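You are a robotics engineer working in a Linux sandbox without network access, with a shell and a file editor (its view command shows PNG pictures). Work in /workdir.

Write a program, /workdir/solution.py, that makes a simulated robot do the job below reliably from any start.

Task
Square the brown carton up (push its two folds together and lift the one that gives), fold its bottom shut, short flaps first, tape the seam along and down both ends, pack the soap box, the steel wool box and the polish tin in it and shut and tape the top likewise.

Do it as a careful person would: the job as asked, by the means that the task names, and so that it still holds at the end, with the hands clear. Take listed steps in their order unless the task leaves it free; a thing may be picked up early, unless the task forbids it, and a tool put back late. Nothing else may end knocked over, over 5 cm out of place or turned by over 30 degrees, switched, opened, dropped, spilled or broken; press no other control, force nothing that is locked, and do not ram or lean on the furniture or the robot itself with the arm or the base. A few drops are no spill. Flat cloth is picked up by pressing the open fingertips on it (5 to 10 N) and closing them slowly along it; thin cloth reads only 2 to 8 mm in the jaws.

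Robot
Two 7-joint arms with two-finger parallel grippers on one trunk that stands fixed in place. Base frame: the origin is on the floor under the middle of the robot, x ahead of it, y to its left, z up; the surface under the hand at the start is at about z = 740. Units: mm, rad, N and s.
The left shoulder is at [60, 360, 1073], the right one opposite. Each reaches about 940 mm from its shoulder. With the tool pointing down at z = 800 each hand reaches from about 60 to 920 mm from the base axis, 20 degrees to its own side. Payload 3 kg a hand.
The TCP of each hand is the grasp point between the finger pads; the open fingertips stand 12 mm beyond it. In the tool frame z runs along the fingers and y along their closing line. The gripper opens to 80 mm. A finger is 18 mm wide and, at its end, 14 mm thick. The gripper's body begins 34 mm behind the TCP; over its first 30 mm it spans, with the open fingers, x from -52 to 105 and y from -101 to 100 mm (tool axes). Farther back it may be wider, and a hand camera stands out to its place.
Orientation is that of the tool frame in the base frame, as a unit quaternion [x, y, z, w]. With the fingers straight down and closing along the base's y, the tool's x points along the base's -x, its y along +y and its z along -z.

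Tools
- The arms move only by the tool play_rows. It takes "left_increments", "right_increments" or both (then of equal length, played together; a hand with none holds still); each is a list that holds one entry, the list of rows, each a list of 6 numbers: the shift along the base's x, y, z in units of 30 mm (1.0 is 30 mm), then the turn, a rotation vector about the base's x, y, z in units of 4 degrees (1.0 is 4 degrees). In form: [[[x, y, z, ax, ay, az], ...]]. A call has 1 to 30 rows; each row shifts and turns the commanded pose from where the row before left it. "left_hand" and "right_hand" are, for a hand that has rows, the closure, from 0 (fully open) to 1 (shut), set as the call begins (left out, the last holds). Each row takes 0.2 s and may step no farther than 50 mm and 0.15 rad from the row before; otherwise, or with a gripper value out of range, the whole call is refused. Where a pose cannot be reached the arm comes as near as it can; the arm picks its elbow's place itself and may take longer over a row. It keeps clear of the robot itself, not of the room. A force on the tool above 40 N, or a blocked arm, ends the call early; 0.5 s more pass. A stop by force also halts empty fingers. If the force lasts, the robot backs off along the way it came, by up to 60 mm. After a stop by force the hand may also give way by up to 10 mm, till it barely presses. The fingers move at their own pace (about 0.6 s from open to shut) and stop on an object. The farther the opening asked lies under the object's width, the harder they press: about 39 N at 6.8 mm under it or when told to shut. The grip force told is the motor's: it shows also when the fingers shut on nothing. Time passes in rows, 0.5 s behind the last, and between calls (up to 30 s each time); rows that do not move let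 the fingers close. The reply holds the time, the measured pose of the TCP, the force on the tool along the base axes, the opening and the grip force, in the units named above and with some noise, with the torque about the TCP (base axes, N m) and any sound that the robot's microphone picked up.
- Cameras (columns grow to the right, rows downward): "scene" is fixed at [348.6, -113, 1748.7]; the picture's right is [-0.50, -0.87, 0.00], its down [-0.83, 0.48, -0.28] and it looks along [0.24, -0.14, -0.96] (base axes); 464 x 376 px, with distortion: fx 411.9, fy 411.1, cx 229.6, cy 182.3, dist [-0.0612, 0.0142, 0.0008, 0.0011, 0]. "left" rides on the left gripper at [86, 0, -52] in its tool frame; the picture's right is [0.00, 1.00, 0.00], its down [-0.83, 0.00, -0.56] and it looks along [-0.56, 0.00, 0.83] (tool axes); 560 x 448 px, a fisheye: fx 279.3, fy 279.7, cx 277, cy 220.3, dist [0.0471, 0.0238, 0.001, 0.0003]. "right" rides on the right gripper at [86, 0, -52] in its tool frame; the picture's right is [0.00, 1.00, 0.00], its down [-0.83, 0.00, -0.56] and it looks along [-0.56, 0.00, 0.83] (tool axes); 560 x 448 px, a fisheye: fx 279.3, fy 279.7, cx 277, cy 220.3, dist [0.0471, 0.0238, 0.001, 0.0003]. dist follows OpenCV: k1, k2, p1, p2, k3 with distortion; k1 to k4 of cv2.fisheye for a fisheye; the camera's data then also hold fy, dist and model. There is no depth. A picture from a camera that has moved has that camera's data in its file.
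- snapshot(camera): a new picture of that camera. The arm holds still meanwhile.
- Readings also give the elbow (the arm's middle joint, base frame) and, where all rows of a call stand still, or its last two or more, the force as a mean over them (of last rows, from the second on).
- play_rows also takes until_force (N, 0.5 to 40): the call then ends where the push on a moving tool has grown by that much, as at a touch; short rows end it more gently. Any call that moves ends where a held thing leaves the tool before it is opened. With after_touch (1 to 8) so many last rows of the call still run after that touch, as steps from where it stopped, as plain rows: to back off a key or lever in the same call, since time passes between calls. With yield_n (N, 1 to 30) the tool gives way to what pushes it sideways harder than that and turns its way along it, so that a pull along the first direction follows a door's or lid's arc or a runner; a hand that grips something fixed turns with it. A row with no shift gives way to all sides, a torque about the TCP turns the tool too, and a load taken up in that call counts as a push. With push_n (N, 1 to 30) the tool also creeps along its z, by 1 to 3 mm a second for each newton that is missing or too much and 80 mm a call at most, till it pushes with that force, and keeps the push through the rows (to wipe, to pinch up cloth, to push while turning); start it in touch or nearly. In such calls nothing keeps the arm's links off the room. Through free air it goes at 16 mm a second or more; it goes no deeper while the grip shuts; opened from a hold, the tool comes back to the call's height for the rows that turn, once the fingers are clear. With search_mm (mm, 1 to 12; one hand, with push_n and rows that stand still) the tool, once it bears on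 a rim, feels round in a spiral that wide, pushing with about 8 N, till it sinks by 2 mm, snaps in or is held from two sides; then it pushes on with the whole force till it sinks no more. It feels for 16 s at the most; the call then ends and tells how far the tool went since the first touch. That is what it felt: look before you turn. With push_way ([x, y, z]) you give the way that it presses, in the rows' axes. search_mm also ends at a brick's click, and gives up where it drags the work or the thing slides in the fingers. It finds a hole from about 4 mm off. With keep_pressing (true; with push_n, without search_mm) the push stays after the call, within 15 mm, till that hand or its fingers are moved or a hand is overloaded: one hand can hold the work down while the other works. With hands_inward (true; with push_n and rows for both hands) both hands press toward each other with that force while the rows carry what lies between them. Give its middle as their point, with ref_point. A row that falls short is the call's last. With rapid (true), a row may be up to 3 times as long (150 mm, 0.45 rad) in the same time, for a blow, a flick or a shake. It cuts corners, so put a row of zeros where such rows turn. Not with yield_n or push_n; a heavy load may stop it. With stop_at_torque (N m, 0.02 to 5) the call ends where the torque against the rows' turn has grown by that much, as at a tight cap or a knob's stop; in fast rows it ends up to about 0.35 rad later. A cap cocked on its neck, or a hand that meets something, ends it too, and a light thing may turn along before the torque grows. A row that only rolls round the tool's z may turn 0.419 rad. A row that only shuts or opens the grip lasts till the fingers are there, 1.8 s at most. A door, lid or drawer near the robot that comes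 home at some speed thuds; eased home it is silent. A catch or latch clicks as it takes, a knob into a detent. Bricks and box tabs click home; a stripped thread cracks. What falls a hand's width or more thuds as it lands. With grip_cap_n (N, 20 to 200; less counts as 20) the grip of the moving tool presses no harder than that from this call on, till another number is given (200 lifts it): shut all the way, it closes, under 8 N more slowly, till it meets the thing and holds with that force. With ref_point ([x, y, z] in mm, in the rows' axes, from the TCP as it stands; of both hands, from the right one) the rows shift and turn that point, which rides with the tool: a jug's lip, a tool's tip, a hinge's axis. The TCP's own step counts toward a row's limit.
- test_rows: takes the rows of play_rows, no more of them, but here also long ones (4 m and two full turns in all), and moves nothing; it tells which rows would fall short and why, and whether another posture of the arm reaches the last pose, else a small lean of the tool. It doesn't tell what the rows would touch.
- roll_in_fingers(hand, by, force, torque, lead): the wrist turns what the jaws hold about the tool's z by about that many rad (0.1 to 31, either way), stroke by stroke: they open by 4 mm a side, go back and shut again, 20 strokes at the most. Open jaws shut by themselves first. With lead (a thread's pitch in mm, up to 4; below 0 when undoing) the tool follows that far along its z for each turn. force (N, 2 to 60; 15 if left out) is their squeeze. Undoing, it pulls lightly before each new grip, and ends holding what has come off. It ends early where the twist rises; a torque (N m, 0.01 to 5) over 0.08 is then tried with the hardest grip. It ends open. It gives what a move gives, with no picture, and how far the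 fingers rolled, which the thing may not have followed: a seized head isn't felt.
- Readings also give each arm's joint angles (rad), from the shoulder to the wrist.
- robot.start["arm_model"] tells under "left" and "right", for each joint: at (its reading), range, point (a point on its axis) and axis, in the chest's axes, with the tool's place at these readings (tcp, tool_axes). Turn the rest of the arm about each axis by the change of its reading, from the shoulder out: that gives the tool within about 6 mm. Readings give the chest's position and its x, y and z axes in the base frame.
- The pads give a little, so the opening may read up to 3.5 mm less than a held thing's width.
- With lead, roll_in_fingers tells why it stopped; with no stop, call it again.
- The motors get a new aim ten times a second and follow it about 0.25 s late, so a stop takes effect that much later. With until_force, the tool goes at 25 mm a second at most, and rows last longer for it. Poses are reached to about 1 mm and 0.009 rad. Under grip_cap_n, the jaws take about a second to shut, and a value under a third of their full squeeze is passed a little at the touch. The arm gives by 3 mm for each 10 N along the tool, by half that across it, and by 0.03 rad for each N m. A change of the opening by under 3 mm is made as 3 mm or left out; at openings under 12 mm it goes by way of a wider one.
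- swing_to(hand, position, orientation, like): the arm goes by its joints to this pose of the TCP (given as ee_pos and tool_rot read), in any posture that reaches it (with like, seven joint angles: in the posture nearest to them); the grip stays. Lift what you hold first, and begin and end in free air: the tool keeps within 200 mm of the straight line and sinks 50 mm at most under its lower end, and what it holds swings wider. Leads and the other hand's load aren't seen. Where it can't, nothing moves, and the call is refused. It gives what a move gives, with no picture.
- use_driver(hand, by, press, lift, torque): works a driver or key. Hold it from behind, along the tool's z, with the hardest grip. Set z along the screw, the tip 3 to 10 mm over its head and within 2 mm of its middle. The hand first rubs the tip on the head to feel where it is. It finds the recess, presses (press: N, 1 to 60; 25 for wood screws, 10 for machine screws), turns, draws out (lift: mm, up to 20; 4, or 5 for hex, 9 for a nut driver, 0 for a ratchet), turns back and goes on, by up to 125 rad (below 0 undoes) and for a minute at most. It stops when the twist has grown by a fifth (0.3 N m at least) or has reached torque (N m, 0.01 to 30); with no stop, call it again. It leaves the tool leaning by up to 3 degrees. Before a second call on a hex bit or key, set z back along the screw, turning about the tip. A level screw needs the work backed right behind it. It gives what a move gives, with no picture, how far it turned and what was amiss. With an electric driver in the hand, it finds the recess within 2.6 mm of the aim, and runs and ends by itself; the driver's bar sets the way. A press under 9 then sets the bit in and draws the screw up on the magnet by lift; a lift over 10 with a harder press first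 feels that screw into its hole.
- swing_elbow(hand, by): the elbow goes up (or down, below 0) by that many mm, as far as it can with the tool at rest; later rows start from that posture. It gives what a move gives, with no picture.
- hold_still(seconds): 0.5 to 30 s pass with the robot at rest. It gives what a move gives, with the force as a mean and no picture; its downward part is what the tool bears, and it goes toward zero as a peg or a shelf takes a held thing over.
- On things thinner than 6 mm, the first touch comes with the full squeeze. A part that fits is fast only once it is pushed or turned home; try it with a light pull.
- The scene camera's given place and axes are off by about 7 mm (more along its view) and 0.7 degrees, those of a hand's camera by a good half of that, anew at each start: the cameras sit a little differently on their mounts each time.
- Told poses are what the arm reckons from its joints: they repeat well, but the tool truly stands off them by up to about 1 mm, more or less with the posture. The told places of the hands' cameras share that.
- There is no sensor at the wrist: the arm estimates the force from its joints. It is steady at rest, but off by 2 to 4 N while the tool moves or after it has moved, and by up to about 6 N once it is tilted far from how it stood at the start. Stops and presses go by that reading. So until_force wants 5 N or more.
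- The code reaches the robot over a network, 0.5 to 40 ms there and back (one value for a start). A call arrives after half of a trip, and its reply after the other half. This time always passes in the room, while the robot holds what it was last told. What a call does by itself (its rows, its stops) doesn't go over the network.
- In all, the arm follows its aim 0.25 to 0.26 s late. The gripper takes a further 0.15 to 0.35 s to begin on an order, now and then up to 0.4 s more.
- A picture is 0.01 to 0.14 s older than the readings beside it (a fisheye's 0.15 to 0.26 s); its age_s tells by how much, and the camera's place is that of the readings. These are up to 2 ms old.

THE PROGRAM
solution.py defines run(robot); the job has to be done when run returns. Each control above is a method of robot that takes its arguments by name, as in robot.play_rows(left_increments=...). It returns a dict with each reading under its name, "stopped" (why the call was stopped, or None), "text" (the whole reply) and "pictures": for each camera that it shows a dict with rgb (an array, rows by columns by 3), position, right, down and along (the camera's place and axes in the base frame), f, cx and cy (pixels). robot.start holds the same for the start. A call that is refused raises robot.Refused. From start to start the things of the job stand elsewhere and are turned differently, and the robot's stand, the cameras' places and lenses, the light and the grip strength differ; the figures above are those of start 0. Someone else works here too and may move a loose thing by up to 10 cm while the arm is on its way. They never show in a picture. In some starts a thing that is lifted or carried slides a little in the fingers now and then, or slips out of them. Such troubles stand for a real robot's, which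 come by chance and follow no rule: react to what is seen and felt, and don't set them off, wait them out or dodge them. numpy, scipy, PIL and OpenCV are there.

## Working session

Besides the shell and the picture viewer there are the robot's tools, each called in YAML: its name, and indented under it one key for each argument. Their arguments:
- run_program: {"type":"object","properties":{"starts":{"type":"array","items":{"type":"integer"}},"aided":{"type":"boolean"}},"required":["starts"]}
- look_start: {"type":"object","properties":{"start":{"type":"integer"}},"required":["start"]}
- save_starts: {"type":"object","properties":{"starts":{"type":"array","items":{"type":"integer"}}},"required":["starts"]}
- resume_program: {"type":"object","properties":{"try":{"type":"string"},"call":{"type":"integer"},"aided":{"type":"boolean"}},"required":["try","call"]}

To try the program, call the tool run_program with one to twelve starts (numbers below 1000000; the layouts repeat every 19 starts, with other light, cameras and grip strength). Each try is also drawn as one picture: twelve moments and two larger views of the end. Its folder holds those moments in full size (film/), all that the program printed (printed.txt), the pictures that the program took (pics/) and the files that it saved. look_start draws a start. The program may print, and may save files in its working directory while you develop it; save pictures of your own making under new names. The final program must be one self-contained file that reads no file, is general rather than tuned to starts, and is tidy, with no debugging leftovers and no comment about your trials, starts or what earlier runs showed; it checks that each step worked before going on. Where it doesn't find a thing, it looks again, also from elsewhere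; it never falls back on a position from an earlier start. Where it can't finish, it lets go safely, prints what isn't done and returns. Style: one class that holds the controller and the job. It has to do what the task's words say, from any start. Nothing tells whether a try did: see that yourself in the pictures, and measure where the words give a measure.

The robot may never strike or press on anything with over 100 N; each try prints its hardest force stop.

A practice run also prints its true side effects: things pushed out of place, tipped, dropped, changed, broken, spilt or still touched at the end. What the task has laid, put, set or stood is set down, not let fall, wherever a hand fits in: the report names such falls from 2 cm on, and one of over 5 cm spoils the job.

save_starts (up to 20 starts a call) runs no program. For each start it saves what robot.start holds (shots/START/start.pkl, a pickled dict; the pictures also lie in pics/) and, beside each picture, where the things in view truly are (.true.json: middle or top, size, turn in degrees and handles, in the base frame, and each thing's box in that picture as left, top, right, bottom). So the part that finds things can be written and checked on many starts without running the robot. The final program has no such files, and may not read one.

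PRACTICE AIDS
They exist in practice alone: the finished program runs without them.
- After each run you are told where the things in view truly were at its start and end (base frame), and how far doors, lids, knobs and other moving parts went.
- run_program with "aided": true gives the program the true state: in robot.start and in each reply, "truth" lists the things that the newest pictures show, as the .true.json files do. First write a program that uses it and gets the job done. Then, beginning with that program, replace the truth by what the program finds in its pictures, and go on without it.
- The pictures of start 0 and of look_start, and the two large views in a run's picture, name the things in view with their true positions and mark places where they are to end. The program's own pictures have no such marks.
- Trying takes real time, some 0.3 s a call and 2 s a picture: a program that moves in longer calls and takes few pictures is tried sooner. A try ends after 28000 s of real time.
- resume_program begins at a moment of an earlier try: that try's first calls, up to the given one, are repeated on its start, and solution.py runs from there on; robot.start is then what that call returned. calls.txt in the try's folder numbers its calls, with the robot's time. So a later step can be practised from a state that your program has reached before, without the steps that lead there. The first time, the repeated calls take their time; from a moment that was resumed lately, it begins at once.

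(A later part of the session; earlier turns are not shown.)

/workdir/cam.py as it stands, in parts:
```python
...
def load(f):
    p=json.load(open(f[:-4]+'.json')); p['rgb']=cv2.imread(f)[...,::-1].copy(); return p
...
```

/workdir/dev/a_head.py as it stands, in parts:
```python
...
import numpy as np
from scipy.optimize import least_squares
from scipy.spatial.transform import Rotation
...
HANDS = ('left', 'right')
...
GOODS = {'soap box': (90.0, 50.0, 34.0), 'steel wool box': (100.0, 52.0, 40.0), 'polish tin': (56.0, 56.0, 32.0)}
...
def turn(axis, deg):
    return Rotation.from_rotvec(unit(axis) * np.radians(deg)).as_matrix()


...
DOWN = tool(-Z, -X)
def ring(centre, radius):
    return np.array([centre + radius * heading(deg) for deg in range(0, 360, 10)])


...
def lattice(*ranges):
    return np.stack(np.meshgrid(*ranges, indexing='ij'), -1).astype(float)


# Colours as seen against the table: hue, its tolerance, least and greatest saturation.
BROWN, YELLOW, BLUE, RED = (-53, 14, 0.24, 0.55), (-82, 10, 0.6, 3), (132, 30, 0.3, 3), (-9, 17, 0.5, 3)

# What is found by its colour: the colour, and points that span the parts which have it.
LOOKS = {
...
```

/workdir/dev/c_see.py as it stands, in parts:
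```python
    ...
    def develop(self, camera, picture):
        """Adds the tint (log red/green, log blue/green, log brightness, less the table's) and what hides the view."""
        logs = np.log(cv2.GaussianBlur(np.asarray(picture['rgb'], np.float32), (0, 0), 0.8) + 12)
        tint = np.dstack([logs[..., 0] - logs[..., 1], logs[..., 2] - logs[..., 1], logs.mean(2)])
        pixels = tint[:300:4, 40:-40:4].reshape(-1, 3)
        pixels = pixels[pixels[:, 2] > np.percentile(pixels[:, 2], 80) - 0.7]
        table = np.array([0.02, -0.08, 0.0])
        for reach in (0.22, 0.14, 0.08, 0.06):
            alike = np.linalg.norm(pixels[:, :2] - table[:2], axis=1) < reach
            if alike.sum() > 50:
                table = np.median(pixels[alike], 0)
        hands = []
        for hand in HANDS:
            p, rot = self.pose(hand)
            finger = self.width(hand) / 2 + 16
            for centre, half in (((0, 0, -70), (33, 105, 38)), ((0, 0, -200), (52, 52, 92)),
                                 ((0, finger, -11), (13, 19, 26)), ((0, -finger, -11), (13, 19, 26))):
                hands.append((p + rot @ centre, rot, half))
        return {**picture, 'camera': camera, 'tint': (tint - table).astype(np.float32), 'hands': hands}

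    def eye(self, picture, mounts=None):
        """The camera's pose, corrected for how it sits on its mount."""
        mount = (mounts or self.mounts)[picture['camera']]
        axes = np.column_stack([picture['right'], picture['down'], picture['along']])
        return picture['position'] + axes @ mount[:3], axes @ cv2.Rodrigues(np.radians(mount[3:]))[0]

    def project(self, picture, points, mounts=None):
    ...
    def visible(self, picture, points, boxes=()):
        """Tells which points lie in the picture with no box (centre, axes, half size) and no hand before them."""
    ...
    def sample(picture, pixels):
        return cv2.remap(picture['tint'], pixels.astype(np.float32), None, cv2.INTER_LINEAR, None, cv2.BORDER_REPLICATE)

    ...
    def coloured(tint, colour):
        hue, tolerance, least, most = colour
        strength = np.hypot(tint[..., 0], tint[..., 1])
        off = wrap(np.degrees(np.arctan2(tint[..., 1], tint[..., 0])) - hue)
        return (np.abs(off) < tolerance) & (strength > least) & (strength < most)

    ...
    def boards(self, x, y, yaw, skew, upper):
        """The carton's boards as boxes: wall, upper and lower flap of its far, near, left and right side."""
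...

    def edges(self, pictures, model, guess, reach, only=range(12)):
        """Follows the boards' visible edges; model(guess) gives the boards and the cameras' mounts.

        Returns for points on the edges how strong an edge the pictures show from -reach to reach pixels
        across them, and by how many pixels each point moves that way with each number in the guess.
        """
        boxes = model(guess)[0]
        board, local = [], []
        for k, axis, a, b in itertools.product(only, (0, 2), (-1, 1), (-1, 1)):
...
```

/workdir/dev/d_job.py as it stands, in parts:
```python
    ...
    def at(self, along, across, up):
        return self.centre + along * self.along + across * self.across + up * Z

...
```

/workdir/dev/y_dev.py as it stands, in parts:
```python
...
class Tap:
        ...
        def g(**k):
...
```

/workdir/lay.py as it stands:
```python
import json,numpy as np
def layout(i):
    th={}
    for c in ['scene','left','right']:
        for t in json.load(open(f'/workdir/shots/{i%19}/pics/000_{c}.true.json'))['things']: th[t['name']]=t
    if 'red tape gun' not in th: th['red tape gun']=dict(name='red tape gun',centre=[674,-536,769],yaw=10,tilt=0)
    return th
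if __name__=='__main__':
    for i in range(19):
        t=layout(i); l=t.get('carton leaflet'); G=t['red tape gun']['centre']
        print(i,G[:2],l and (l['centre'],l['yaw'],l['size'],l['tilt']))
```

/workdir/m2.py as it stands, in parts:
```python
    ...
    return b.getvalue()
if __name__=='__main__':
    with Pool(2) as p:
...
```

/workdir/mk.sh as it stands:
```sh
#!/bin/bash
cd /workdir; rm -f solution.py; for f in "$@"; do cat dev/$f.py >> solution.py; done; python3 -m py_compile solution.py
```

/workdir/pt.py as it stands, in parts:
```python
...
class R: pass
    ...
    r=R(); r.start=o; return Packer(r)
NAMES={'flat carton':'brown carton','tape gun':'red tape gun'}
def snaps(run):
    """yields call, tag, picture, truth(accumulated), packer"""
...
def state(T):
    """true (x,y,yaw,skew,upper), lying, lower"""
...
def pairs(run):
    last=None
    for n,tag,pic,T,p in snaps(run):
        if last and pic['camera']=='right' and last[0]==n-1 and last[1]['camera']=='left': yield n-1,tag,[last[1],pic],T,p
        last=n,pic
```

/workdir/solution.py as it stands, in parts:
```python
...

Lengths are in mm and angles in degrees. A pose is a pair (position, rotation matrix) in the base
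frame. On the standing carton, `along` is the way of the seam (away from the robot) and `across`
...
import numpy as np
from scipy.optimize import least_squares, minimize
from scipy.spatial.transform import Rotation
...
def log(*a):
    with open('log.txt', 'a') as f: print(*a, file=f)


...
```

```bash
cd /workdir && cat > t4.py <<'E'
from pt import *
ims=[]
for run,ns in (('031_start0',(126,169)),('031_start7',(61,)),('031_start11',(84,)),('031_start18',(50,227))):
    for n,tag,pics,T,p in pairs(run):
        if n in ns:
            for pic in pics:
                m=p.coloured(pic['tint'],eval(sys.argv[1])); im=(255*(pic['rgb'][...,::-1]/255.)**0.7).astype(np.uint8); im[m]=im[m]//2+np.array([120,120,0],np.uint8)
                ims.append(cv2.resize(im[::-1,::-1],None,fx=0.55,fy=0.55,interpolation=cv2.INTER_AREA))
cv2.imwrite('v/a.png',np.vstack([np.hstack(ims[i:i+4]) for i in range(0,12,4)]))
E
python3 t4.py "(-53,20,0.2,0.62)"
```

```text
(no output)
```

View /workdir/v/a.png

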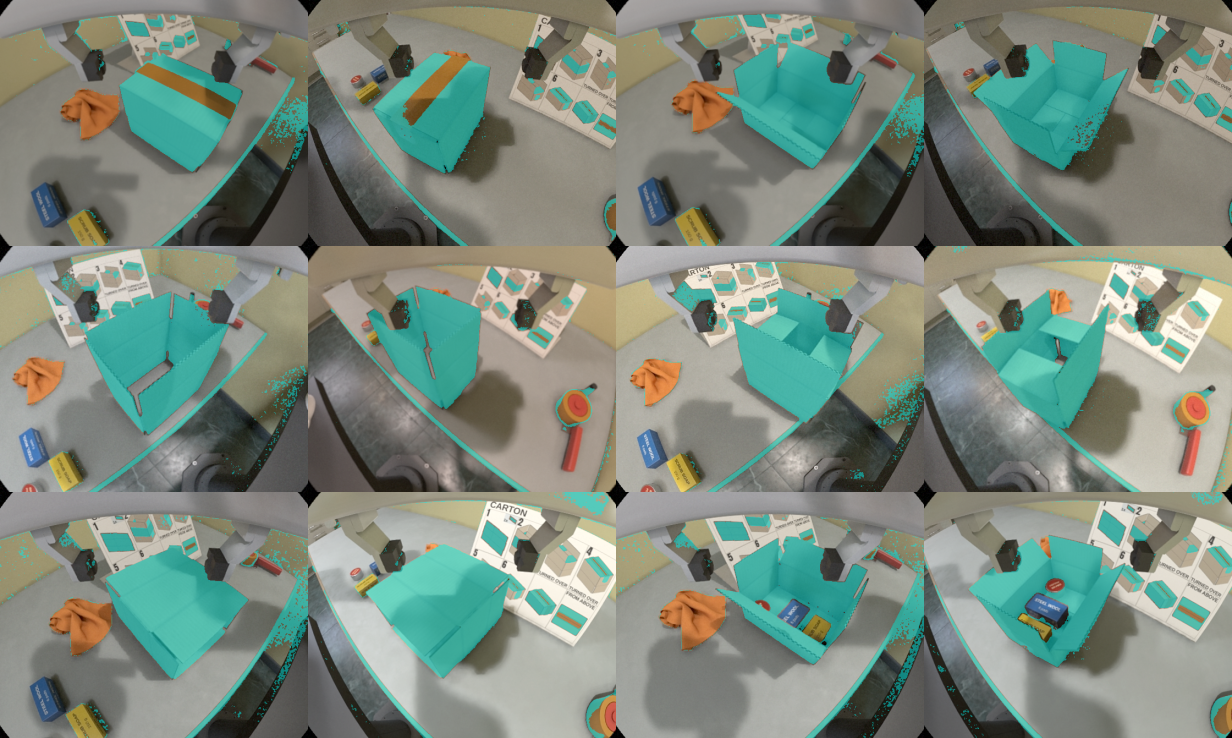

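```bash
cd /workdir && python3 - <<'E'
s=open('dev/c_see.py').read()
a=s.index('    def edges(')
s=s[:a]+'''    def edges(self, pictures, model, guess, only=range(12)):
        """Follows the boards' visible edges; model(guess) gives the boards and the cameras' mounts.

        Returns for points on the edges how strong an edge the pictures show at ACROSS pixels from them,
        and by how many pixels each point moves that way with each number in the guess.
        """
        boxes = model(guess)[0]
        board, local = [], []
        for k, (axis, other), side, face in itertools.product(only, ((X, Z), (Z, X)), (-1, 1), (-1, 1)):
            half = np.array(boxes[k][2])
            for place in np.linspace(-1, 1, int(half @ axis / 5))[1:-1]:
                point = (place * axis + side * other) * half
                board.append(k)
                local.append([point + face * half * Y, point + face * half * Y + axis, point + 6 * side * other])

        def points(numbers):
            moved, mounts = model(numbers)
            centres, axes = (np.array([box[i] for box in moved])[board] for i in (0, 1))
            return centres[:, None] + np.einsum('nij,nkj->nki', axes, local), mounts

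        (here, mounts), *nudged = [points(guess + nudge) for nudge in [0, *(0.1 * np.eye(len(guess)))]]
        joined = np.any([(np.abs((here[:, 2] - centre) @ axes) < half).all(1) for centre, axes, half in boxes], 0)
        strengths, slopes = [np.zeros((1, len(ACROSS)))], [np.zeros((1, len(guess)))]
        for picture in pictures:
            seen = self.visible(picture, here[:, 0], boxes) & ~joined
            if not seen.any():
                continue
            pixels = self.project(picture, here[seen], mounts)
            normal = (pixels[:, 1] - pixels[:, 0])[:, ::-1] * [1, -1]
            normal /= np.linalg.norm(normal, axis=1, keepdims=True)
            before, after = (self.sample(picture, pixels[:, :1] + (ACROSS[:, None] + d) * normal[:, None]) for d in (-0.7, 0.7))
            contrast = np.square((after - before) * CONTRAST).sum(2)
            strengths.append(contrast / (contrast + 1))
            slopes.append(np.transpose([((self.project(picture, there[seen, 0], other) - pixels[:, 0]) * normal).sum(1) / 0.1
                                        for there, other in nudged]))
        return np.vstack(strengths), np.vstack(slopes)

    def fit(self, pictures, model, guess, spread):
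        """Moves the guess till the model's edges lie on the pictures'. `spread` is how unsure each number is."""
        numbers = np.array(guess, float)
        prior = np.diag(PRIOR / np.square(spread))
        for widths in WIDTHS:
            strength, slope = self.edges(pictures, model, numbers)
            change = np.zeros(len(numbers))
            for width in np.repeat(widths, 25):
                weight = strength * np.exp(-0.5 * ((ACROSS - (slope @ change)[:, None]) / width) ** 2)
                change = np.linalg.solve((slope.T * weight.sum(1)) @ slope + prior,
                                         slope.T @ (weight @ ACROSS) + prior @ (guess - numbers))
            numbers += change
        return numbers

    def cover(self, pictures, places):
        """For each place (x, y, yaw), the share of the carton that would show on brown if it stood there."""
        spots = np.array([centre + axes @ ((np.array(half) - 5) * (a, 0, b)) for a in (-1, 0, 1) for b in (-1, 1)
                          for centre, axes, half in self.boards(0, 0, 0, self.skew, self.upper)])
        turns = Rotation.from_rotvec(places[:, 2:] * Z, degrees=True).as_matrix()
        points = np.einsum('nij,kj->nki', turns, spots) + places[:, None] * [1, 1, 0]
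        return np.mean([self.coloured(self.sample(picture, self.project(picture, points)), BROWN) for picture in pictures], (0, 2))

    def measure(self, pictures):
        place = np.array([*self.centre[:2], self.yaw])
        for reach, count in (((130, 130, 48), (21, 21, 9)), ((15, 15, 10), (11, 11, 11))):
            shifts = lattice(*[np.linspace(-half, half, n) for half, n in zip(reach, count)]).reshape(-1, 3)
            weight = np.exp(150 * self.cover(pictures, place + shifts))
            place = place + weight @ shifts / weight.sum()
        self.coarse = place
        numbers = self.fit(pictures, lambda v: (self.boards(*v[:4], v[4:]), self.mounts), np.r_[place, self.skew, self.upper],
                           [6, 6, 3, 2] + [0.1 if min(self.upper) >= 90 else 6] * 4)
        return numbers, self.cover(pictures, numbers[None, :3])[0]
'''
open('dev/c_see.py','w').write(s)
s=open('dev/a_head.py').read()
s=s.replace("(-53, 14, 0.24, 0.55)","(-53, 18, 0.2, 0.62)").replace("# What is found by its colour","ACROSS = np.arange(-14, 15)\nCONTRAST = np.array([20, 20, 10])\nPRIOR = 3\nWIDTHS = ((5, 3), (2, 1.5))\n\n# What is found by its colour")
open('dev/a_head.py','w').write(s)
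E
cat > t5.py <<'E'
import pt
from pt import *
from multiprocessing import Pool
def calib(run):
    m=np.zeros(12)
    for widths in ((4,3),(2,1.5),(1.5,)):
        S,J=[],[]
        for n,tag,pics,T,p in pairs(run):
            if tag=='tape' or abs(T['brown carton']['tilt']%90-45)<42: continue
            g,p.lying,p.lower=state(T); s,j=p.edges(pics,lambda v:(p.boards(*g[:4],g[4:]),dict(left=v[:6],right=v[6:])),m); S.append(s); J.append(j)
        S=np.vstack(S); J=np.vstack(J); c=np.zeros(12)
        for w in np.repeat(widths,25):
            W=S*np.exp(-0.5*((ACROSS-(J@c)[:,None])/w)**2); c=np.linalg.solve((J.T*W.sum(1))@J+np.eye(12),J.T@(W@ACROSS))
        m+=c
    return m
def f(run):
    exec(sys.argv[1],pt.__dict__); np.random.seed(0)
    m=calib(run); o=['%s %s'%(run,m)]; E=[]
    for n,tag,pics,T,p in pairs(run):
        if tag=='tape': continue
        g,p.lying,p.lower=state(T); g=np.array(g); p.mounts.update(left=m[:6],right=m[6:]); t0=time.time()
        h=g+np.random.uniform(-1,1,8)*[70,70,25,1,3,3,3,3]; p.centre=np.r_[h[:2],740]; p.yaw=h[2]; p.skew=0; p.upper=[90]*4 if min(g[4:])>89 else h[4:]
        v,q=p.measure(pics); e=v-g; E.append(np.r_[p.coarse-g[:3],e,q])
        if np.abs(e[:2]).max()>2 or (np.abs(e[4:]).max()>3.5 and not p.lying): o.append('  %d %s %s %s %.2f'%(n,tag[:8],p.coarse-g[:3],e,q))
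    E=np.array(E); o.append('  max %s rms %s cover %.2f %.1fs'%(np.abs(E[:,:3]).max(0),np.sqrt((E[:,3:-1]**2).mean(0)),E[:,-1].min(),time.time()-t0)); return '\n'.join(o)
if __name__=='__main__':
    with Pool(2) as P: print('\n'.join(P.map(f,['031_start%d'%i for i in(0,7,11,18)])))
E
time python3 t5.py pass
```

```text
031_start0 [ 2.7  0.2 -3.6 -0.1  0.1 -0.4  3.6 -0.7 -0.3  0.5 -0.4 -0.5]
  281 return_g [-5.7 33.6 -0.9] [-11.6  53.7  -0.4   1.6  -0.   -0.   -0.3  -0.2] 0.56
  293 return_g [-5.1 33.5 -0.4] [-11.4  53.   -0.2   1.4  -0.   -0.   -0.3  -0.2] 0.53
  max [18.7 33.6  5.5] rms [ 4.2 19.5  0.2  0.6  0.5  0.6  0.4  0.4] cover 0.53 0.2s
031_start7 [-0.  -4.1  2.  -0.3 -0.1  0.1  0.  -0.2 -8.2 -0.4 -0.3 -0.1]
  61 carry_to [ 52.6 -22.6 -21.7] [ 72.2  -3.9 -30.8 -12.8   2.2 -11.4   5.9  -8.8] 0.67
  max [52.6 22.6 21.7] rms [36.1  2.  15.4  6.4  1.5  5.8  3.2  4.8] cover 0.67 0.2s
031_start11 [ 0.8  4.9  0.2  0.1 -0.1  0.2  0.7  3.4  0.6 -0.1 -0.1  0.1]
  61 carry_to [ 29.4 -16.4  -1.9] [ 9.2 -1.3 -4.  -4.8 -1.8  1.2  5.1  3.1] 0.81
  126 return_g [-3.  32.7 -2.8] [-8.9 11.8 -9.2 -1.3 -0.  -0.  -0.3 -0.2] 0.72
  138 return_g [-1.3 30.9 -2.5] [-2.3  0.7 -0.8  1.1 -0.  -0.  -0.3 -0.2] 0.73
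  211 pack [  4.5  -5.8 -14.4] [ 0.  -0.5 -1.4 11.5 -5.7  3.7 -1.3 -1.5] 0.86
  227 fold_sho [  4.9  -5.  -14.9] [ 2.3  1.5 -2.4 14.4 -8.1 -1.7 -1.6 -3.1] 0.73
  max [29.4 32.7 14.9] rms [3.7 3.3 2.9 5.3 2.9 1.2 2.8 1.6] cover 0.72 0.2s
031_start18 [-3.4  4.5 -2.9 -0.2  0.   0.2 -1.4 -0.1  0.4  0.2 -0.5  0.1]
  61 carry_to [ 52.6 -12.5 -11.9] [ 65.9  -4.3 -23.1  -4.7   0.7   0.7  -4.9  22. ] 0.76
  126 return_g [ 1.2 26.  -3.3] [-5.4 26.8  1.   1.9 -0.1 -0.  -0.3 -0.2] 0.65
  138 return_g [  5.1 -32.3  -2.5] [  9.5 -47.   -5.6  -4.2  -0.1  -0.   -0.3  -0.2] 0.60
  max [52.6 32.3 11.9] rms [18.5 15.1  6.6  1.8  0.6  0.5  1.4  6.1] cover 0.60 0.2s
real	0m11.630s
user	0m18.523s
sys	0m0.544s
```

```bash
cd /workdir && python3 - <<'E'
s=open('dev/c_see.py').read()
a=s.index('    def cover(')
s=s[:a]+'''    def silhouettes(self, pictures, boards):
        """Draws the boards as each picture would show them, at half size."""
        outlines = np.array([centre + BORDER * half @ axes.T for centre, axes, half in boards])
        masks = np.zeros((len(pictures), *pictures[0]['card'].shape), np.uint8)
        for picture, mask in zip(pictures, masks):
            for outline in (self.project(picture, outlines) * 8).astype(np.int32):
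                cv2.fillPoly(mask, [outline], 1, shift=4)
        return masks

    def measure(self, pictures):
        card = np.array([picture['card'] for picture in pictures]) - 0.5

        def mismatch(place):
            return -card[self.silhouettes(pictures, self.boards(*place, self.skew, self.upper)) > 0].sum()

        simplex = np.array([*self.centre[:2], self.yaw]) + np.vstack([np.zeros(3), np.diag([40, 40, 15])])
        place = min((minimize(mismatch, simplex[0], method='Nelder-Mead',
                              options={'initial_simplex': simplex + twist * Z, 'xatol': 0.7, 'fatol': 20})
                     for twist in (0, -50, 40)), key=lambda result: result.fun).x
        self.coarse = place
        numbers = self.fit(pictures, lambda v: (self.boards(*v[:4], v[4:]), self.mounts), np.r_[place, self.skew, self.upper],
                           [6, 6, 3, 2] + [0.1 if min(self.upper) >= 90 else 6] * 4)
        masks = self.silhouettes(pictures, self.boards(*numbers[:4], numbers[4:]))
        around = np.array([cv2.dilate(mask, np.ones((13, 13))) - mask for mask in masks])
        return numbers, card[masks > 0].mean() - card[around > 0].mean()
'''
s=s.replace("""        return {**picture, 'camera': camera, 'tint': (tint - table).astype(np.float32), 'hands': hands}""","""        tint = (tint - table).astype(np.float32)
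        return {**picture, 'camera': camera, 'tint': tint, 'card': self.coloured(tint[::2, ::2], TAPED), 'hands': hands}""")
open('dev/c_see.py','w').write(s)
s=open('dev/a_head.py').read()
s=s.replace("ACROSS = ","TAPED = (-56, 18, 0.2, 1.1)\nBORDER = np.array([(1, 0, 1), (0, 0, 1), (-1, 0, 1), (-1, 0, 0), (-1, 0, -1), (0, 0, -1), (1, 0, -1), (1, 0, 0)])\nACROSS = ").replace("import least_squares","import least_squares, minimize")
open('dev/a_head.py','w').write(s)
E
time python3 t5.py pass
```

```text
031_start0 [ 2.7  0.2 -3.6 -0.1  0.1 -0.4  3.6 -0.7 -0.3  0.5 -0.4 -0.5]
  max [2.6 2.4 1.2] rms [0.3 0.3 0.1 0.2 0.5 0.6 0.4 0.3] cover 0.71 0.2s
031_start7 [-0.  -4.1  2.  -0.3 -0.1  0.1  0.  -0.2 -8.2 -0.4 -0.3 -0.1]
  max [1.3 1.6 1. ] rms [0.4 0.3 0.1 0.3 1.  1.1 0.9 1.9] cover 0.82 0.2s
031_start11 [ 0.8  4.9  0.2  0.1 -0.1  0.2  0.7  3.4  0.6 -0.1 -0.1  0.1]
  max [1.5 2.5 1.1] rms [0.3 0.3 0.2 0.3 0.7 0.4 2.1 1. ] cover 0.65 0.3s
031_start18 [-3.4  4.5 -2.9 -0.2  0.   0.2 -1.4 -0.1  0.4  0.2 -0.5  0.1]
  max [2.  1.7 0.9] rms [0.3 0.3 0.1 0.2 0.5 0.4 0.6 0.7] cover 0.73 0.2s
real	0m11.928s
user	0m19.121s
sys	0m0.267s
```

```bash
cd /workdir && cat sv.py | head -20; ./sv.py 031_start0 2 1.1 98 99
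```

```text
#!/usr/bin/env python3
# sv.py RUN_startS cols scale n_cam ... -> v/a.png
import sys,pickle,glob,numpy as np,cv2
r,n,sc=sys.argv[1],int(sys.argv[2]),float(sys.argv[3]); L=[]
for k in sys.argv[4:]:
    f=glob.glob('runs/%s/snap_%03d_*.pkl'%(r,int(k)))[0]; c,p=list(pickle.load(open(f,'rb'))['pictures'].items())[0]; im=p['rgb'][...,::-1]
    if c!='scene': im=im[::-1,::-1]
    im=cv2.resize(im,(int(560*sc),int(448*sc)),interpolation=cv2.INTER_CUBIC if sc>=0.83 else cv2.INTER_AREA); im=(255*(im/255.)**0.75).astype(np.uint8)
    cv2.putText(im,k+c,(3,14),0,0.5,(0,255,255),1); L.append(im)
while len(L)%n: L.append(L[0]*0)
cv2.imwrite('v/a.png',np.vstack([np.hstack(L[i:i+n]) for i in range(0,len(L),n)]))
```

View /workdir/v/a.png

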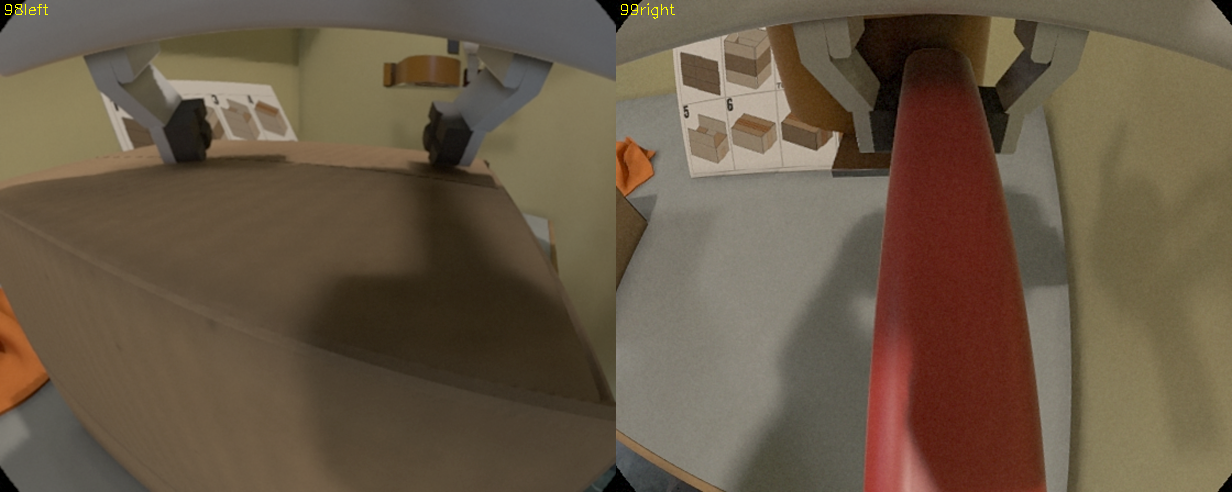

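```bash
cd /workdir && cat > t6.py <<'E'
import pt,t5
from pt import *
from multiprocessing import Pool
A=np.arange(-70,106,2.5)
def f(run):
    m=t5.calib(run); o=[run]
    for n,tag,pics,T,p in pairs(run):
        g,p.lying,p.lower=state(T); g=np.array(g); p.mounts.update(left=m[:6],right=m[6:]); t0=time.time()
        if tag=='tape' or p.lying or n in(138,140,190,293): continue
        r='%d'%n
        for k in range(4):
            S=[]
            for a in A:
                u=g[4:].copy(); u[k]=a; s,_=p.edges(pics,lambda v:(p.boards(*g[:4],u),p.mounts),np.zeros(0),[3*k+1])
                S.append((s[:,13:16].mean(1)-s.mean(1)).sum()/(len(s)+20))
            S=np.array(S); near=np.abs(A-g[4+k])<9; r+=' | %3.0f %.2f %.2f@%3.0f%s'%(g[4+k],S[near].max(),S[~near].max(),A[~near][S[~near].argmax()],'!' if S[near].max()<S[~near].max() else ' ')
        if '!' in r or run[-2:]=='t0': o.append(r)
    return '\n'.join(o)+' %.1fs'%(time.time()-t0)
if __name__=='__main__':
    with Pool(2) as P: print('\n'.join(P.map(f,['031_start%d'%i for i in(0,7,11,18)])))
E
time python3 t6.py
```

```text
031_start0
61 |   0 0.29 0.04@ 98  |   0 0.32 0.03@100  |   0 0.32 0.06@ 15  |   0 0.42 0.07@-70 
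74 |   0 0.41 0.07@-62  |   0 0.30 0.10@ 20  |   0 0.33 0.10@ 98  |   0 0.38 0.08@100 
84 |  88 0.36 0.15@ 98  |  86 0.29 0.23@ 75  |   1 0.36 0.17@-70  |   0 0.39 0.12@-62 
126 |  90 0.17 0.15@100  |  90 0.19 0.17@100  |  90 0.24 0.31@ 72! |  90 0.23 0.20@ 75 
160 |   0 0.38 0.07@ 82  |   0 0.34 0.08@ 18  |   0 0.37 0.09@-48  |   1 0.39 0.05@ 88 
169 |   0 0.44 0.10@-10  |   0 0.32 0.10@ 78  | -41 0.33 0.23@-55  | -41 0.33 0.20@102 
211 |   0 0.44 0.10@-10  |  -2 0.24 0.03@  8  | -41 0.35 0.23@-55  | -41 0.32 0.18@102 
227 |   0 0.44 0.09@-10  |  -1 0.24 0.02@ 88  | -41 0.35 0.25@-55  | -41 0.33 0.15@105 
237 |  85 0.43 0.20@ 95  |  84 0.34 0.26@ 72  | -41 0.36 0.25@-55  | -41 0.38 0.23@102 
281 |  90 0.26 0.26@100  |  90 0.19 0.18@100  |  90 0.26 0.30@ 40! |  90 0.30 0.27@ 72  0.0s
031_start7 0.0s
031_start11
126 |  90 0.23 0.19@100  |  90 0.13 0.15@ 30! |  90 0.23 0.31@ 72! |  90 0.28 0.24@ 55  0.0s
031_start18
126 |  90 0.23 0.21@100  |  90 0.18 0.16@100  |  90 0.23 0.33@ 72! |  90 0.22 0.19@ 55  0.9s
real	0m25.408s
user	0m40.358s
sys	0m0.339s
```

```bash
cd /workdir && cat legs.py; python3 legs.py 031_start0 284 289; python3 - <<'E'
import lay,numpy as np,itertools
from pt import *
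for i in range(19):
    T=lay.layout(i); P={}
    for n,(l,w,h) in GOODS.items():
        c=np.array([*T[n]['centre'][:2],0.]); R=turn(Z,T[n]['yaw'])
        P[n]=ring(c,28) if l==w else np.array([c+R@[a*l/2,b*w/2,0] for a in np.linspace(-1,1,11) for b in np.linspace(-1,1,7)])
    c=np.array([*T['orange cloth']['centre'][:2],0.]); k=T['brown carton']; P['cart']=np.array([np.array([*k['centre'][:2],0])+turn(Z,k['yaw'])@[-112,b,0] for b in range(-127,128,10)])
    print(i,*['%s-%s %.0f'%(a[:4],b[:4],d) for a,b in itertools.combinations(P,2) if (d:=np.linalg.norm(P[a][:,None]-P[b],axis=2).min())<45],*['%s-cloth %.0f'%(a[:4],d) for a in GOODS if (d:=np.linalg.norm(P[a]-c,axis=1).min())<150],end=' ; ')
E
```

```text
import pickle,glob,cam,numpy as np,cv2,sys
L=[]
for k,n in enumerate(sys.argv[2:]):
    o=pickle.load(open(glob.glob('runs/%s/snap_%03d_*'%(sys.argv[1],int(n)))[0],'rb')); p=list(o['pictures'].values())[0]
    c={t['name']:t for t in o['truth']}['brown carton']; y=np.radians((c['yaw']+90)%180-90); a=np.array([np.cos(y),np.sin(y),0]); nn=np.cross([0,0,1],a)
    P=np.array(c['centre'])-77*nn+[0,0,52.25]; w=1-2*(k%2)
    L.append(cam.ortho(p,P+w*a*113.75,w*nn,[0,0,1],(-50,50),(-105,10),3,10))
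cv2.imwrite('v/a.png',np.hstack(L))
0 ; 1 ; 2 poli-cart 12 ; 3 poli-cloth 141 ; 4 ; 5 poli-cloth 149 ; 6 soap-cloth 145 ; Traceback (most recent call last):
  File "<stdin>", line 8, in <module>
KeyError: 'orange cloth'
```

View /workdir/v/a.png

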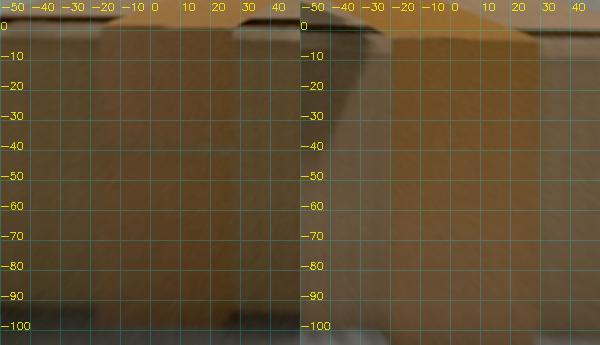

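```bash
cd /workdir && python3 - <<'E'
import lay,numpy as np,itertools
from pt import *
H=[]
for i in range(19):
    T=lay.layout(i); P={}
    for n,(l,w,h) in GOODS.items():
        c=np.array([*T[n]['centre'][:2],0.]); R=turn(Z,T[n]['yaw'])
        P[n]=ring(c,28) if l==w else np.array([c+R@[a*l/2,b*w/2,0] for a in np.linspace(-1,1,11) for b in np.linspace(-1,1,7)])
    G=T['red tape gun']['centre']; c=np.array([G[0]+189,G[1]+766,0.]); k=T['brown carton']; P['cart']=np.array([np.array([*k['centre'][:2],0])+turn(Z,k['yaw'])@[-112,b,0] for b in range(-127,128,10)])
    print(i,*['%s-%s %.0f'%(a[:4],b[:4],d) for a,b in itertools.combinations(P,2) if (d:=np.linalg.norm(P[a][:,None]-P[b],axis=2).min())<45],*['%s-cloth %.0f'%(a[:4],d) for a in GOODS if (d:=np.linalg.norm(P[a]-c,axis=1).min())<140],end=' ; ')
    st=pickle.load(open('shots/%d/start.pkl'%i,'rb')); H.append(st['left_ee_pos']+st['right_ee_pos']+[np.degrees(Rotation.from_matrix(Rotation.from_quat(st[h+'_tool_rot']).as_matrix()@DOWN.T).magnitude()) for h in HANDS])
print(); print(np.min(H,0),np.max(H,0))
E
grep -h -o "stopped[^\\]*" runs/*/log.txt | cut -c1-120 | sort | uniq -c | sort -rn | head -8; cat lay.py
```

```text
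0 ; 1 ; 2 poli-cart 12 ; 3 ; 4 ; 5 ; 6 ; 7 ; 8 ; 9 stee-cart 27 soap-cloth 126 ; 10 stee-cart 39 ; 11 soap-stee 30 soap-cart 19 ; 12 ; 13 ; 14 soap-cart 44 poli-cart 16 ; 15 soap-stee 42 stee-poli 32 stee-cart 40 ; 16 ; 17 soap-cart 36 ; 18 stee-cart 29 ; 
[ 454.4  117.5  976.2  420.5 -372.5  977.     0.     0. ] [ 676.3  372.5 1079.   663.7 -125.9 1074.8    0.2    0.6]
      4 stopped in row 4 (left hand): the force on the tool passed its limit at 40 N (the readings are from after the stop); the
      2 stopped in row 7 (right hand): the arm was blocked; the commanded pose is now the measured one
      2 stopped in row 5 (right hand): the arm was blocked (forearm on something outside); the commanded pose is now the measure
      2 stopped in row 5 (left hand): the force on the tool passed its limit at 40 N (the readings are from after the stop); the
      2 stopped in row 4 (left hand): the held thing left the tool; the commanded pose is now the measured one
      2 stopped in row 3 (right hand): the force on the tool passed its limit at 43 N (the readings are from after the stop); th
      2 stopped in row 2 (right hand): the force on the tool passed its limit at 42 N (the readings are from after the stop); th
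      2 stopped in row 2 (right hand): the force on the tool passed its limit at 40 N (the readings are from after the stop); th
import json,numpy as np
def layout(i):
    th={}
    for c in ['scene','left','right']:
        for t in json.load(open(f'/workdir/shots/{i%19}/pics/000_{c}.true.json'))['things']: th[t['name']]=t
    if 'red tape gun' not in th: th['red tape gun']=dict(name='red tape gun',centre=[674,-536,769],yaw=10,tilt=0)
    return th
if __name__=='__main__':
    for i in range(19):
        t=layout(i); l=t.get('carton leaflet'); G=t['red tape gun']['centre']
        print(i,G[:2],l and (l['centre'],l['yaw'],l['size'],l['tilt']))
```

```bash
cd /workdir && cat > t7.py <<'E'
from pt import *
np.set_printoptions(precision=0)
for run in ('031_start0','031_start11','031_start18'):
    for n,tag,pic,T,p in snaps(run):
        if n not in(126,127,129,281,282,284): continue
        g,_,lower=state(T); p.centre=np.r_[g[:2],740]; p.yaw=g[2]; top=(102.75 if lower else 177)+1.75
        S=[(113.75,-48),(113.75,-20)] if n in(129,284) else [(a,0) for a in(97,65,32,0,-32,-65,-97)]+[(-113.75,-20),(-113.75,-48)]
        o=[]
        for cs in((-12,-6,0,6,12),(-48,-42,40,42,48)):
            P=np.array([[p.at(a,c,top+u) for c in cs] for a,u in S]); o.append((-100*np.median(p.sample(pic,p.project(pic,P))[...,1],1)).astype(int))
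        print(run[9:],n,*o)
E
python3 t7.py
```

```text
0 126 [90 91 89 86 83 75 69 66 27] [26 28 29 29 29 28 29 22 26]
0 127 [86 87 86 83 85 67 44 17 24] [26 26 28 27 26 26 26 28 30]
0 129 [39 44] [44 45]
0 281 [88 88 86 84 81 78 75 61 24] [28 29 29 29 29 28 27 20 24]
0 282 [86 85 85 83 65 51 32 14 17] [26 26 27 27 29 26 26 28 27]
0 284 [46 40] [40 39]
11 126 [91 89 87 84 83 82 78 76 27] [28 30 30 31 31 28 29 26 27]
11 127 [87 89 87 86 85 77 62 58 55] [29 27 27 28 29 25 26 27 31]
11 129 [41 39] [33 34]
18 126 [85 88 88 86 82 76 69 24 19] [27 28 29 29 28 28 28  7 21]
18 127 [84 86 85 85 82 65 53 13 13] [25 26 26 26 26 26 26 26 27]
18 129 [45 38] [39 40]
```

```bash
cd /workdir && cat > t7.py <<'E'
from pt import *
np.set_printoptions(precision=0)
for run in ('031_start0','031_start11','031_start18'):
    for n,tag,pic,T,p in snaps(run):
        if n not in(126,127,129,134,284,289): continue
        g,_,lower=state(T); p.centre=np.r_[g[:2],740]; p.yaw=g[2]; top=(102.75 if lower else 177)+1.75
        w=1 if n in(129,284) else -1
        S=[(113.75*w,-48),(113.75*w,-20)]+[(a*w,0) for a in(97,65,32,0,-32,-65,-97)]
        o=[]
        for cs in((-12,-6,0,6,12),(-48,-42,40,42,48)):
            P=np.array([[p.at(a,c,top+u) for c in cs] for a,u in S]); o.append((100*np.median(p.sample(pic,p.project(pic,P))[...,0],1)).astype(int))
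        print(run[9:],n,o[0]-o[1])
E
python3 t7.py; ./sv.py 031_start0 4 0.55 129 134 284 289
```

```text
0 126 [ 0 16 14 15 22 21 22 22 22]
0 127 [ 0  0 13 17 22 22 22 23 21]
0 129 [  8   9  16  15  14  14 -11   8   5]
0 134 [17 19 24 20 19 17 15 15 16]
0 284 [12  9 15 15 14 13 -7  6 -3]
0 289 [16 17 23 18 16 14 13 13 14]
11 126 [ 0 20 20 21 21 22 23 22 23]
11 127 [14 17 18 20 21 22 22 21 11]
11 129 [ 10  10  18  16  14   2 -16  -2   3]
11 134 [ 18  19  20  19  18   6 -20   3   4]
18 126 [-1 13 14 18 23 21 21 23 23]
18 127 [-2 -2 15 20 24 22 22 23 22]
18 129 [  9   8  17  16  13 -13 -16  14  -3]
18 134 [ 17  18  21  19  17 -14 -19 -19  16]
```

View /workdir/v/a.png

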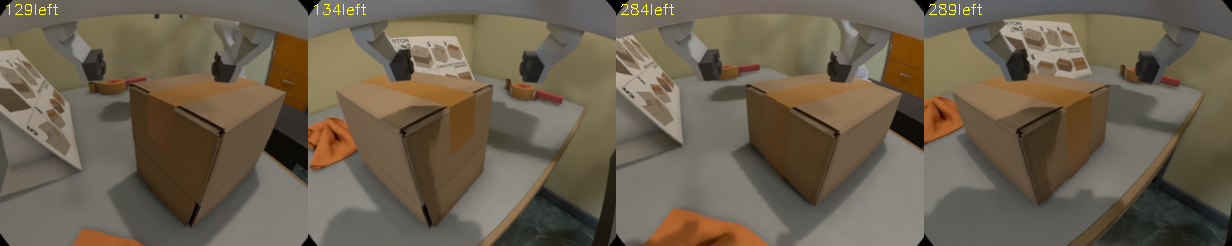

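```bash
cd /workdir && mkdir -p old && cp dev/*.py old/ && cat > dev/a_head.py <<'E'
"""Sets up a flat carton, tapes its bottom, packs three goods in it and tapes its top.

Lengths are in mm and angles in degrees. A pose is a pair (position, rotation matrix) in the base
frame. On the carton, `along` is the way of its long walls and `across` points to the left of that.
"""
import itertools
from collections import namedtuple
from contextlib import suppress

import cv2
import numpy as np
from scipy.optimize import least_squares, minimize
from scipy.spatial.transform import Rotation


def unit(v):
    return np.asarray(v, float) / np.linalg.norm(v)


def sin(deg):
    return np.sin(np.radians(deg))


def cos(deg):
    return np.cos(np.radians(deg))


def wrap(deg, period=360.0):
    return (deg + period / 2) % period - period / 2


def heading(deg):
    return np.array([cos(deg), sin(deg), 0.0])


def bearing(v):
    return np.degrees(np.arctan2(v[..., 1], v[..., 0]))


def turn(axis, deg):
    return Rotation.from_rotvec(unit(axis) * np.radians(deg)).as_matrix()


def ring(radius, height=0.0):
    return np.array([radius * heading(deg) + height * Z for deg in range(0, 360, 10)])


def corners(half, height):
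    return np.array(list(itertools.product((-1, 1), repeat=3))) * half + height * Z


def lattice(xs, ys, z):
    return np.stack(np.meshgrid(xs, ys, [z], indexing='ij'), -1)[:, :, 0].astype(float)


def tool(z, x):
    """The tool's rotation with the fingers along z and the camera on the side of x."""
    z = unit(z)
    x = unit(x - z * np.dot(x, z))
    return np.column_stack([x, np.cross(z, x), z])


def placed(point, rot, offset=(0, 0, 0)):
    """The pose that brings the fingertips' middle, or the tool's point at `offset` from it, to `point`."""
    return point - rot @ (TIP * Z + offset), rot


def shifted(pose, by):
    return pose[0] + by, pose[1]


X, Y, Z = np.eye(3)
TABLE = 740.0
TRIES = 4

# The robot: the side of each hand, how far the fingertips stand beyond the TCP, the arms' best
# posture, and the place and turn of the carton at which both arms get all round it.
HANDS = {'left': 1, 'right': -1}
TIP = 12.0
DOWN = tool(-Z, -X)
ELBOW_UP = [0.55, -0.3, 0.0, 2.45, 0.0, 0.97, -0.2]
HANDY_SPOT, HANDY_YAW = np.array([512.0, 10.0, TABLE]), 12.0
LEAN = 25.0

# The carton: half its inner length and width, its board, the heights of its walls and flaps.
HALF_L, HALF_W, BOARD = 110.0, 75.0, 3.5
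LONG_WALL, SHORT_WALL, FLAP = 101.0, 94.0, 76.0
HALF_TUBE = LONG_WALL / 2 + FLAP
STANCES = {'lying': turn(X, 90), 'bottom up': np.eye(3), 'on end': turn(Y, 90), 'upright': np.eye(3)}

# Its walls are `skew` off square; `flaps` are the bends of the far, near, left and right flap in work.
Carton = namedtuple('Carton', 'centre yaw stance skew flaps')
FLAT, OPEN, SHUT = 88.0, (0, 0, 0, 0), (90, 90, 90, 90)

# The tape gun lying on its side, from under the middle of its roll; x runs from handle to nose.
GUN_HANDLE = np.array([-126.5, -24.0, 29.0])
GUN_GRIP = np.array([-76.0, -24.5, 29.0])
GUN_ROLLER = np.array([103.5, -58.0, 28.0])
HANDLE, ROLLER = 22.0, 12.0

GOODS = {'soap box': (90.0, 50.0, 34.0), 'steel wool box': (100.0, 52.0, 40.0), 'polish tin': (56.0, 56.0, 32.0)}

# Colours as seen against the table: hue, its tolerance, least and greatest saturation.
BROWN, BROWN_OR_TAPE = (-53, 14, 0.24, 0.55), (-56, 18, 0.2, 1.1)
YELLOW, BLUE, RED, GREY = (-82, 10, 0.6, 3), (132, 30, 0.3, 3), (-9, 17, 0.5, 3), (0, 181, -1, 0.14)

# What is found by its colour: the colour, and points that span the part which has it.
LOOKS = {
    'flat carton': (BROWN, corners((HALF_L + HALF_W, HALF_TUBE, 5), 6)),
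    'soap box': (YELLOW, corners((45, 25, 17), 17)),
    'steel wool box': (BLUE, corners((50, 26, 20), 20)),
    'polish tin': (RED, ring(25, 32)),
    'tape roll': (RED, ring(38, 53)),
    'gun handle': (RED, corners((65, 9, 12), 29)),
}

BORDER = np.array([(1, 0, 1), (0, 0, 1), (-1, 0, 1), (-1, 0, 0), (-1, 0, -1), (0, 0, -1), (1, 0, -1), (1, 0, 0)])
ACROSS = np.arange(-14, 15)


class Trouble(Exception):
    """A step did not work."""


E
cat > dev/b_motion.py <<'E'
class Packer:
    """The controller and the job."""

    def __init__(self, robot):
        self.robot = robot
        self.readings = dict(robot.start)
        self.aim = {hand: self.pose(hand) for hand in HANDS}
        self.mounts = {camera: np.zeros(6) for camera in (*HANDS, 'scene')}
        self.spot = HANDY_SPOT
        self.carton = None
        self.places = {}
        self.aside = {}
        self.held = {}

    # ---------------------------------------------------------------- moving

    def pose(self, hand):
        return (np.array(self.readings[hand + '_ee_pos'], float),
                Rotation.from_quat(self.readings[hand + '_tool_rot']).as_matrix())

    def width(self, hand):
        return self.readings[hand + '_width']

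    def call(self, control, aim, **arguments):
        """Runs a control that should bring the hands to `aim`."""
        try:
            self.readings.update(control(**arguments))
        except self.robot.Refused as refusal:
            raise Trouble(refusal) from None
        if self.readings['stopped'] or 'out of reach' in self.readings['text']:
            self.aim = {hand: self.pose(hand) for hand in HANDS}
            raise Trouble(self.readings['stopped'] or 'a pose was out of reach')
        self.aim.update(aim)

    def play(self, path, grip=None, guard=None):
        """Plays one station a row. Both hands always get rows, so that a resting one keeps its push."""
        for first in range(0, len(path), 30):
            stations = [self.aim, *path[first:first + 30]]
            arguments = {hand + '_hand': float(np.clip(1 - width / 80, 0, 1)) for hand, width in (grip or {}).items()}
            if guard:
                arguments['until_force'] = guard
            for hand in HANDS:
                poses = [station[hand] for station in stations]
                arguments[hand + '_increments'] = [[
                    np.r_[(p1 - p0) / 30, Rotation.from_matrix(r1 @ r0.T).as_rotvec(degrees=True) / 4].tolist()
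                    for (p0, r0), (p1, r1) in zip(poses, poses[1:])]]
            self.call(self.robot.play_rows, stations[-1], **arguments)

    def move(self, *stations, step=45, twist=8.0, rest=1, grip=None, guard=None):
        """Goes through stations ({hand: pose}) at `step` mm and `twist` degrees a row at most.

        `grip` gives new openings. With `guard` it goes slowly, and a touch of that many N is a Trouble.
        """
        path, now = [], dict(self.aim)
        for station in stations:
            legs = {hand: (p - now[hand][0], Rotation.from_matrix(r @ now[hand][1].T).as_rotvec())
                    for hand, (p, r) in {**now, **station}.items()}
            rows = int(max(max(np.linalg.norm(d) / step, np.degrees(np.linalg.norm(w)) / twist)
                           for d, w in legs.values())) + 1
            path += [{hand: (now[hand][0] + d * t, Rotation.from_rotvec(w * t).as_matrix() @ now[hand][1])
                      for hand, (d, w) in legs.items()} for t in np.arange(1, rows + 1) / rows]
            now.update(station)
        self.play(path + [now] * rest, grip, guard)

    def by(self, **shifts):
        """The station that lies at these shifts from the hands' present aims."""
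        return {hand: shifted(self.aim[hand], shift) for hand, shift in shifts.items()}

    def grip(self, hand, width):
        self.move(rest=5, grip={hand: width})

    def wait(self, seconds):
        self.move(rest=5 * seconds)

    def settle(self, hand):
        """Brings the arm back to its elbow-up posture, from which it drifts while it works."""
        position, rot = self.aim[hand]
        self.call(self.robot.swing_to, {}, hand=hand, position=position.tolist(),
                  orientation=Rotation.from_matrix(rot).as_quat().tolist(), like=ELBOW_UP)

    def lookout(self, hand, height, aside=140, inward=40, ahead=-85):
        """A pose from which this hand's camera looks down on the work from the robot's side."""
        return self.spot + [ahead, aside * HANDS[hand], height], turn(Z, -inward * HANDS[hand]) @ DOWN

    def stand_by(self, height, hands=HANDS, **view):
        self.move({hand: self.lookout(hand, height, **view) for hand in hands}, grip={hand: 80 for hand in hands})
        for hand in hands:
            self.settle(hand)

E
cat > dev/c_see.py <<'E'
    # ---------------------------------------------------------------- pictures

    def look(self, *cameras):
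        """Takes pictures, by default with both hands."""
        return [self.develop(camera, self.robot.snapshot(camera=camera)['pictures'][camera])
                for camera in cameras or HANDS]

    def develop(self, camera, picture):
        """Adds the tint (log red/green, log blue/green, log brightness, less the table's) and the hands as boxes."""
        logs = np.log(cv2.GaussianBlur(np.asarray(picture['rgb'], np.float32), (0, 0), 0.8) + 12)
        tint = np.dstack([logs[..., 0] - logs[..., 1], logs[..., 2] - logs[..., 1], logs.mean(2)])
        pixels = tint[:300:4, 40:-40:4].reshape(-1, 3)
        pixels = pixels[pixels[:, 2] > np.percentile(pixels[:, 2], 80) - 0.7]
        table = np.array([0.02, -0.08, 0.0])
        for reach in (0.22, 0.14, 0.08, 0.06):
            alike = np.linalg.norm(pixels[:, :2] - table[:2], axis=1) < reach
            if alike.sum() > 50:
                table = np.median(pixels[alike], 0)
        hands = []
        for hand in HANDS:
            p, rot = self.pose(hand)
            finger = self.width(hand) / 2 + 16
            for centre, half in (((0, 0, -70), (33, 105, 38)), ((0, 0, -200), (52, 52, 92)),
                                 ((0, finger, -11), (13, 19, 26)), ((0, -finger, -11), (13, 19, 26))):
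                hands.append((p + rot @ centre, rot, np.array(half)))
        return {**picture, 'camera': camera, 'tint': (tint - table).astype(np.float32), 'hands': hands}

    def eye(self, picture, mounts=None):
        """The camera's pose, corrected for how it sits on its mount."""
        mount = (mounts or self.mounts)[picture['camera']]
        axes = np.column_stack([picture['right'], picture['down'], picture['along']])
        return picture['position'] + axes @ mount[:3], axes @ cv2.Rodrigues(np.radians(mount[3:]))[0]

    def project(self, picture, points, mounts=None):
        position, axes = self.eye(picture, mounts)
        x, y, z = np.moveaxis((points - position) @ axes, -1, 0)
        k = picture['dist']
        if picture['model'] == 'fisheye':
            radius = np.hypot(x, y) + 1e-9
            angle = np.arctan2(radius, z)
            scale = angle * np.polyval([*k[3::-1], 1], np.minimum(angle, 1.3) ** 2) / radius
        else:
            z = np.maximum(z, 1)
            scale = np.polyval([k[1], k[0], 1], np.minimum((x * x + y * y) / z ** 2, 1)) / z
        return np.stack([picture['f'] * scale * x + picture['cx'], picture['fy'] * scale * y + picture['cy']], -1)

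    def visible(self, picture, points, boxes=()):
        """Tells which points lie in the picture with no hand and no box (centre, axes, half size) before them."""
        position = self.eye(picture)[0]
        size = np.array(picture['tint'].shape[1::-1])
        off = self.project(picture, points) - size / 2
        seen = (np.abs(off) < size / 2 - 4).all(-1) & (np.linalg.norm(off, axis=-1) < 0.56 * size[0])
        short = 1 - 0.5 / np.linalg.norm(points - position, axis=-1)
        for centre, axes, half in [*boxes, *picture['hands']]:
            start, way = (position - centre) @ axes, (points - position) @ axes + 1e-9
            cuts = np.array([(-half - start) / way, (half - start) / way])
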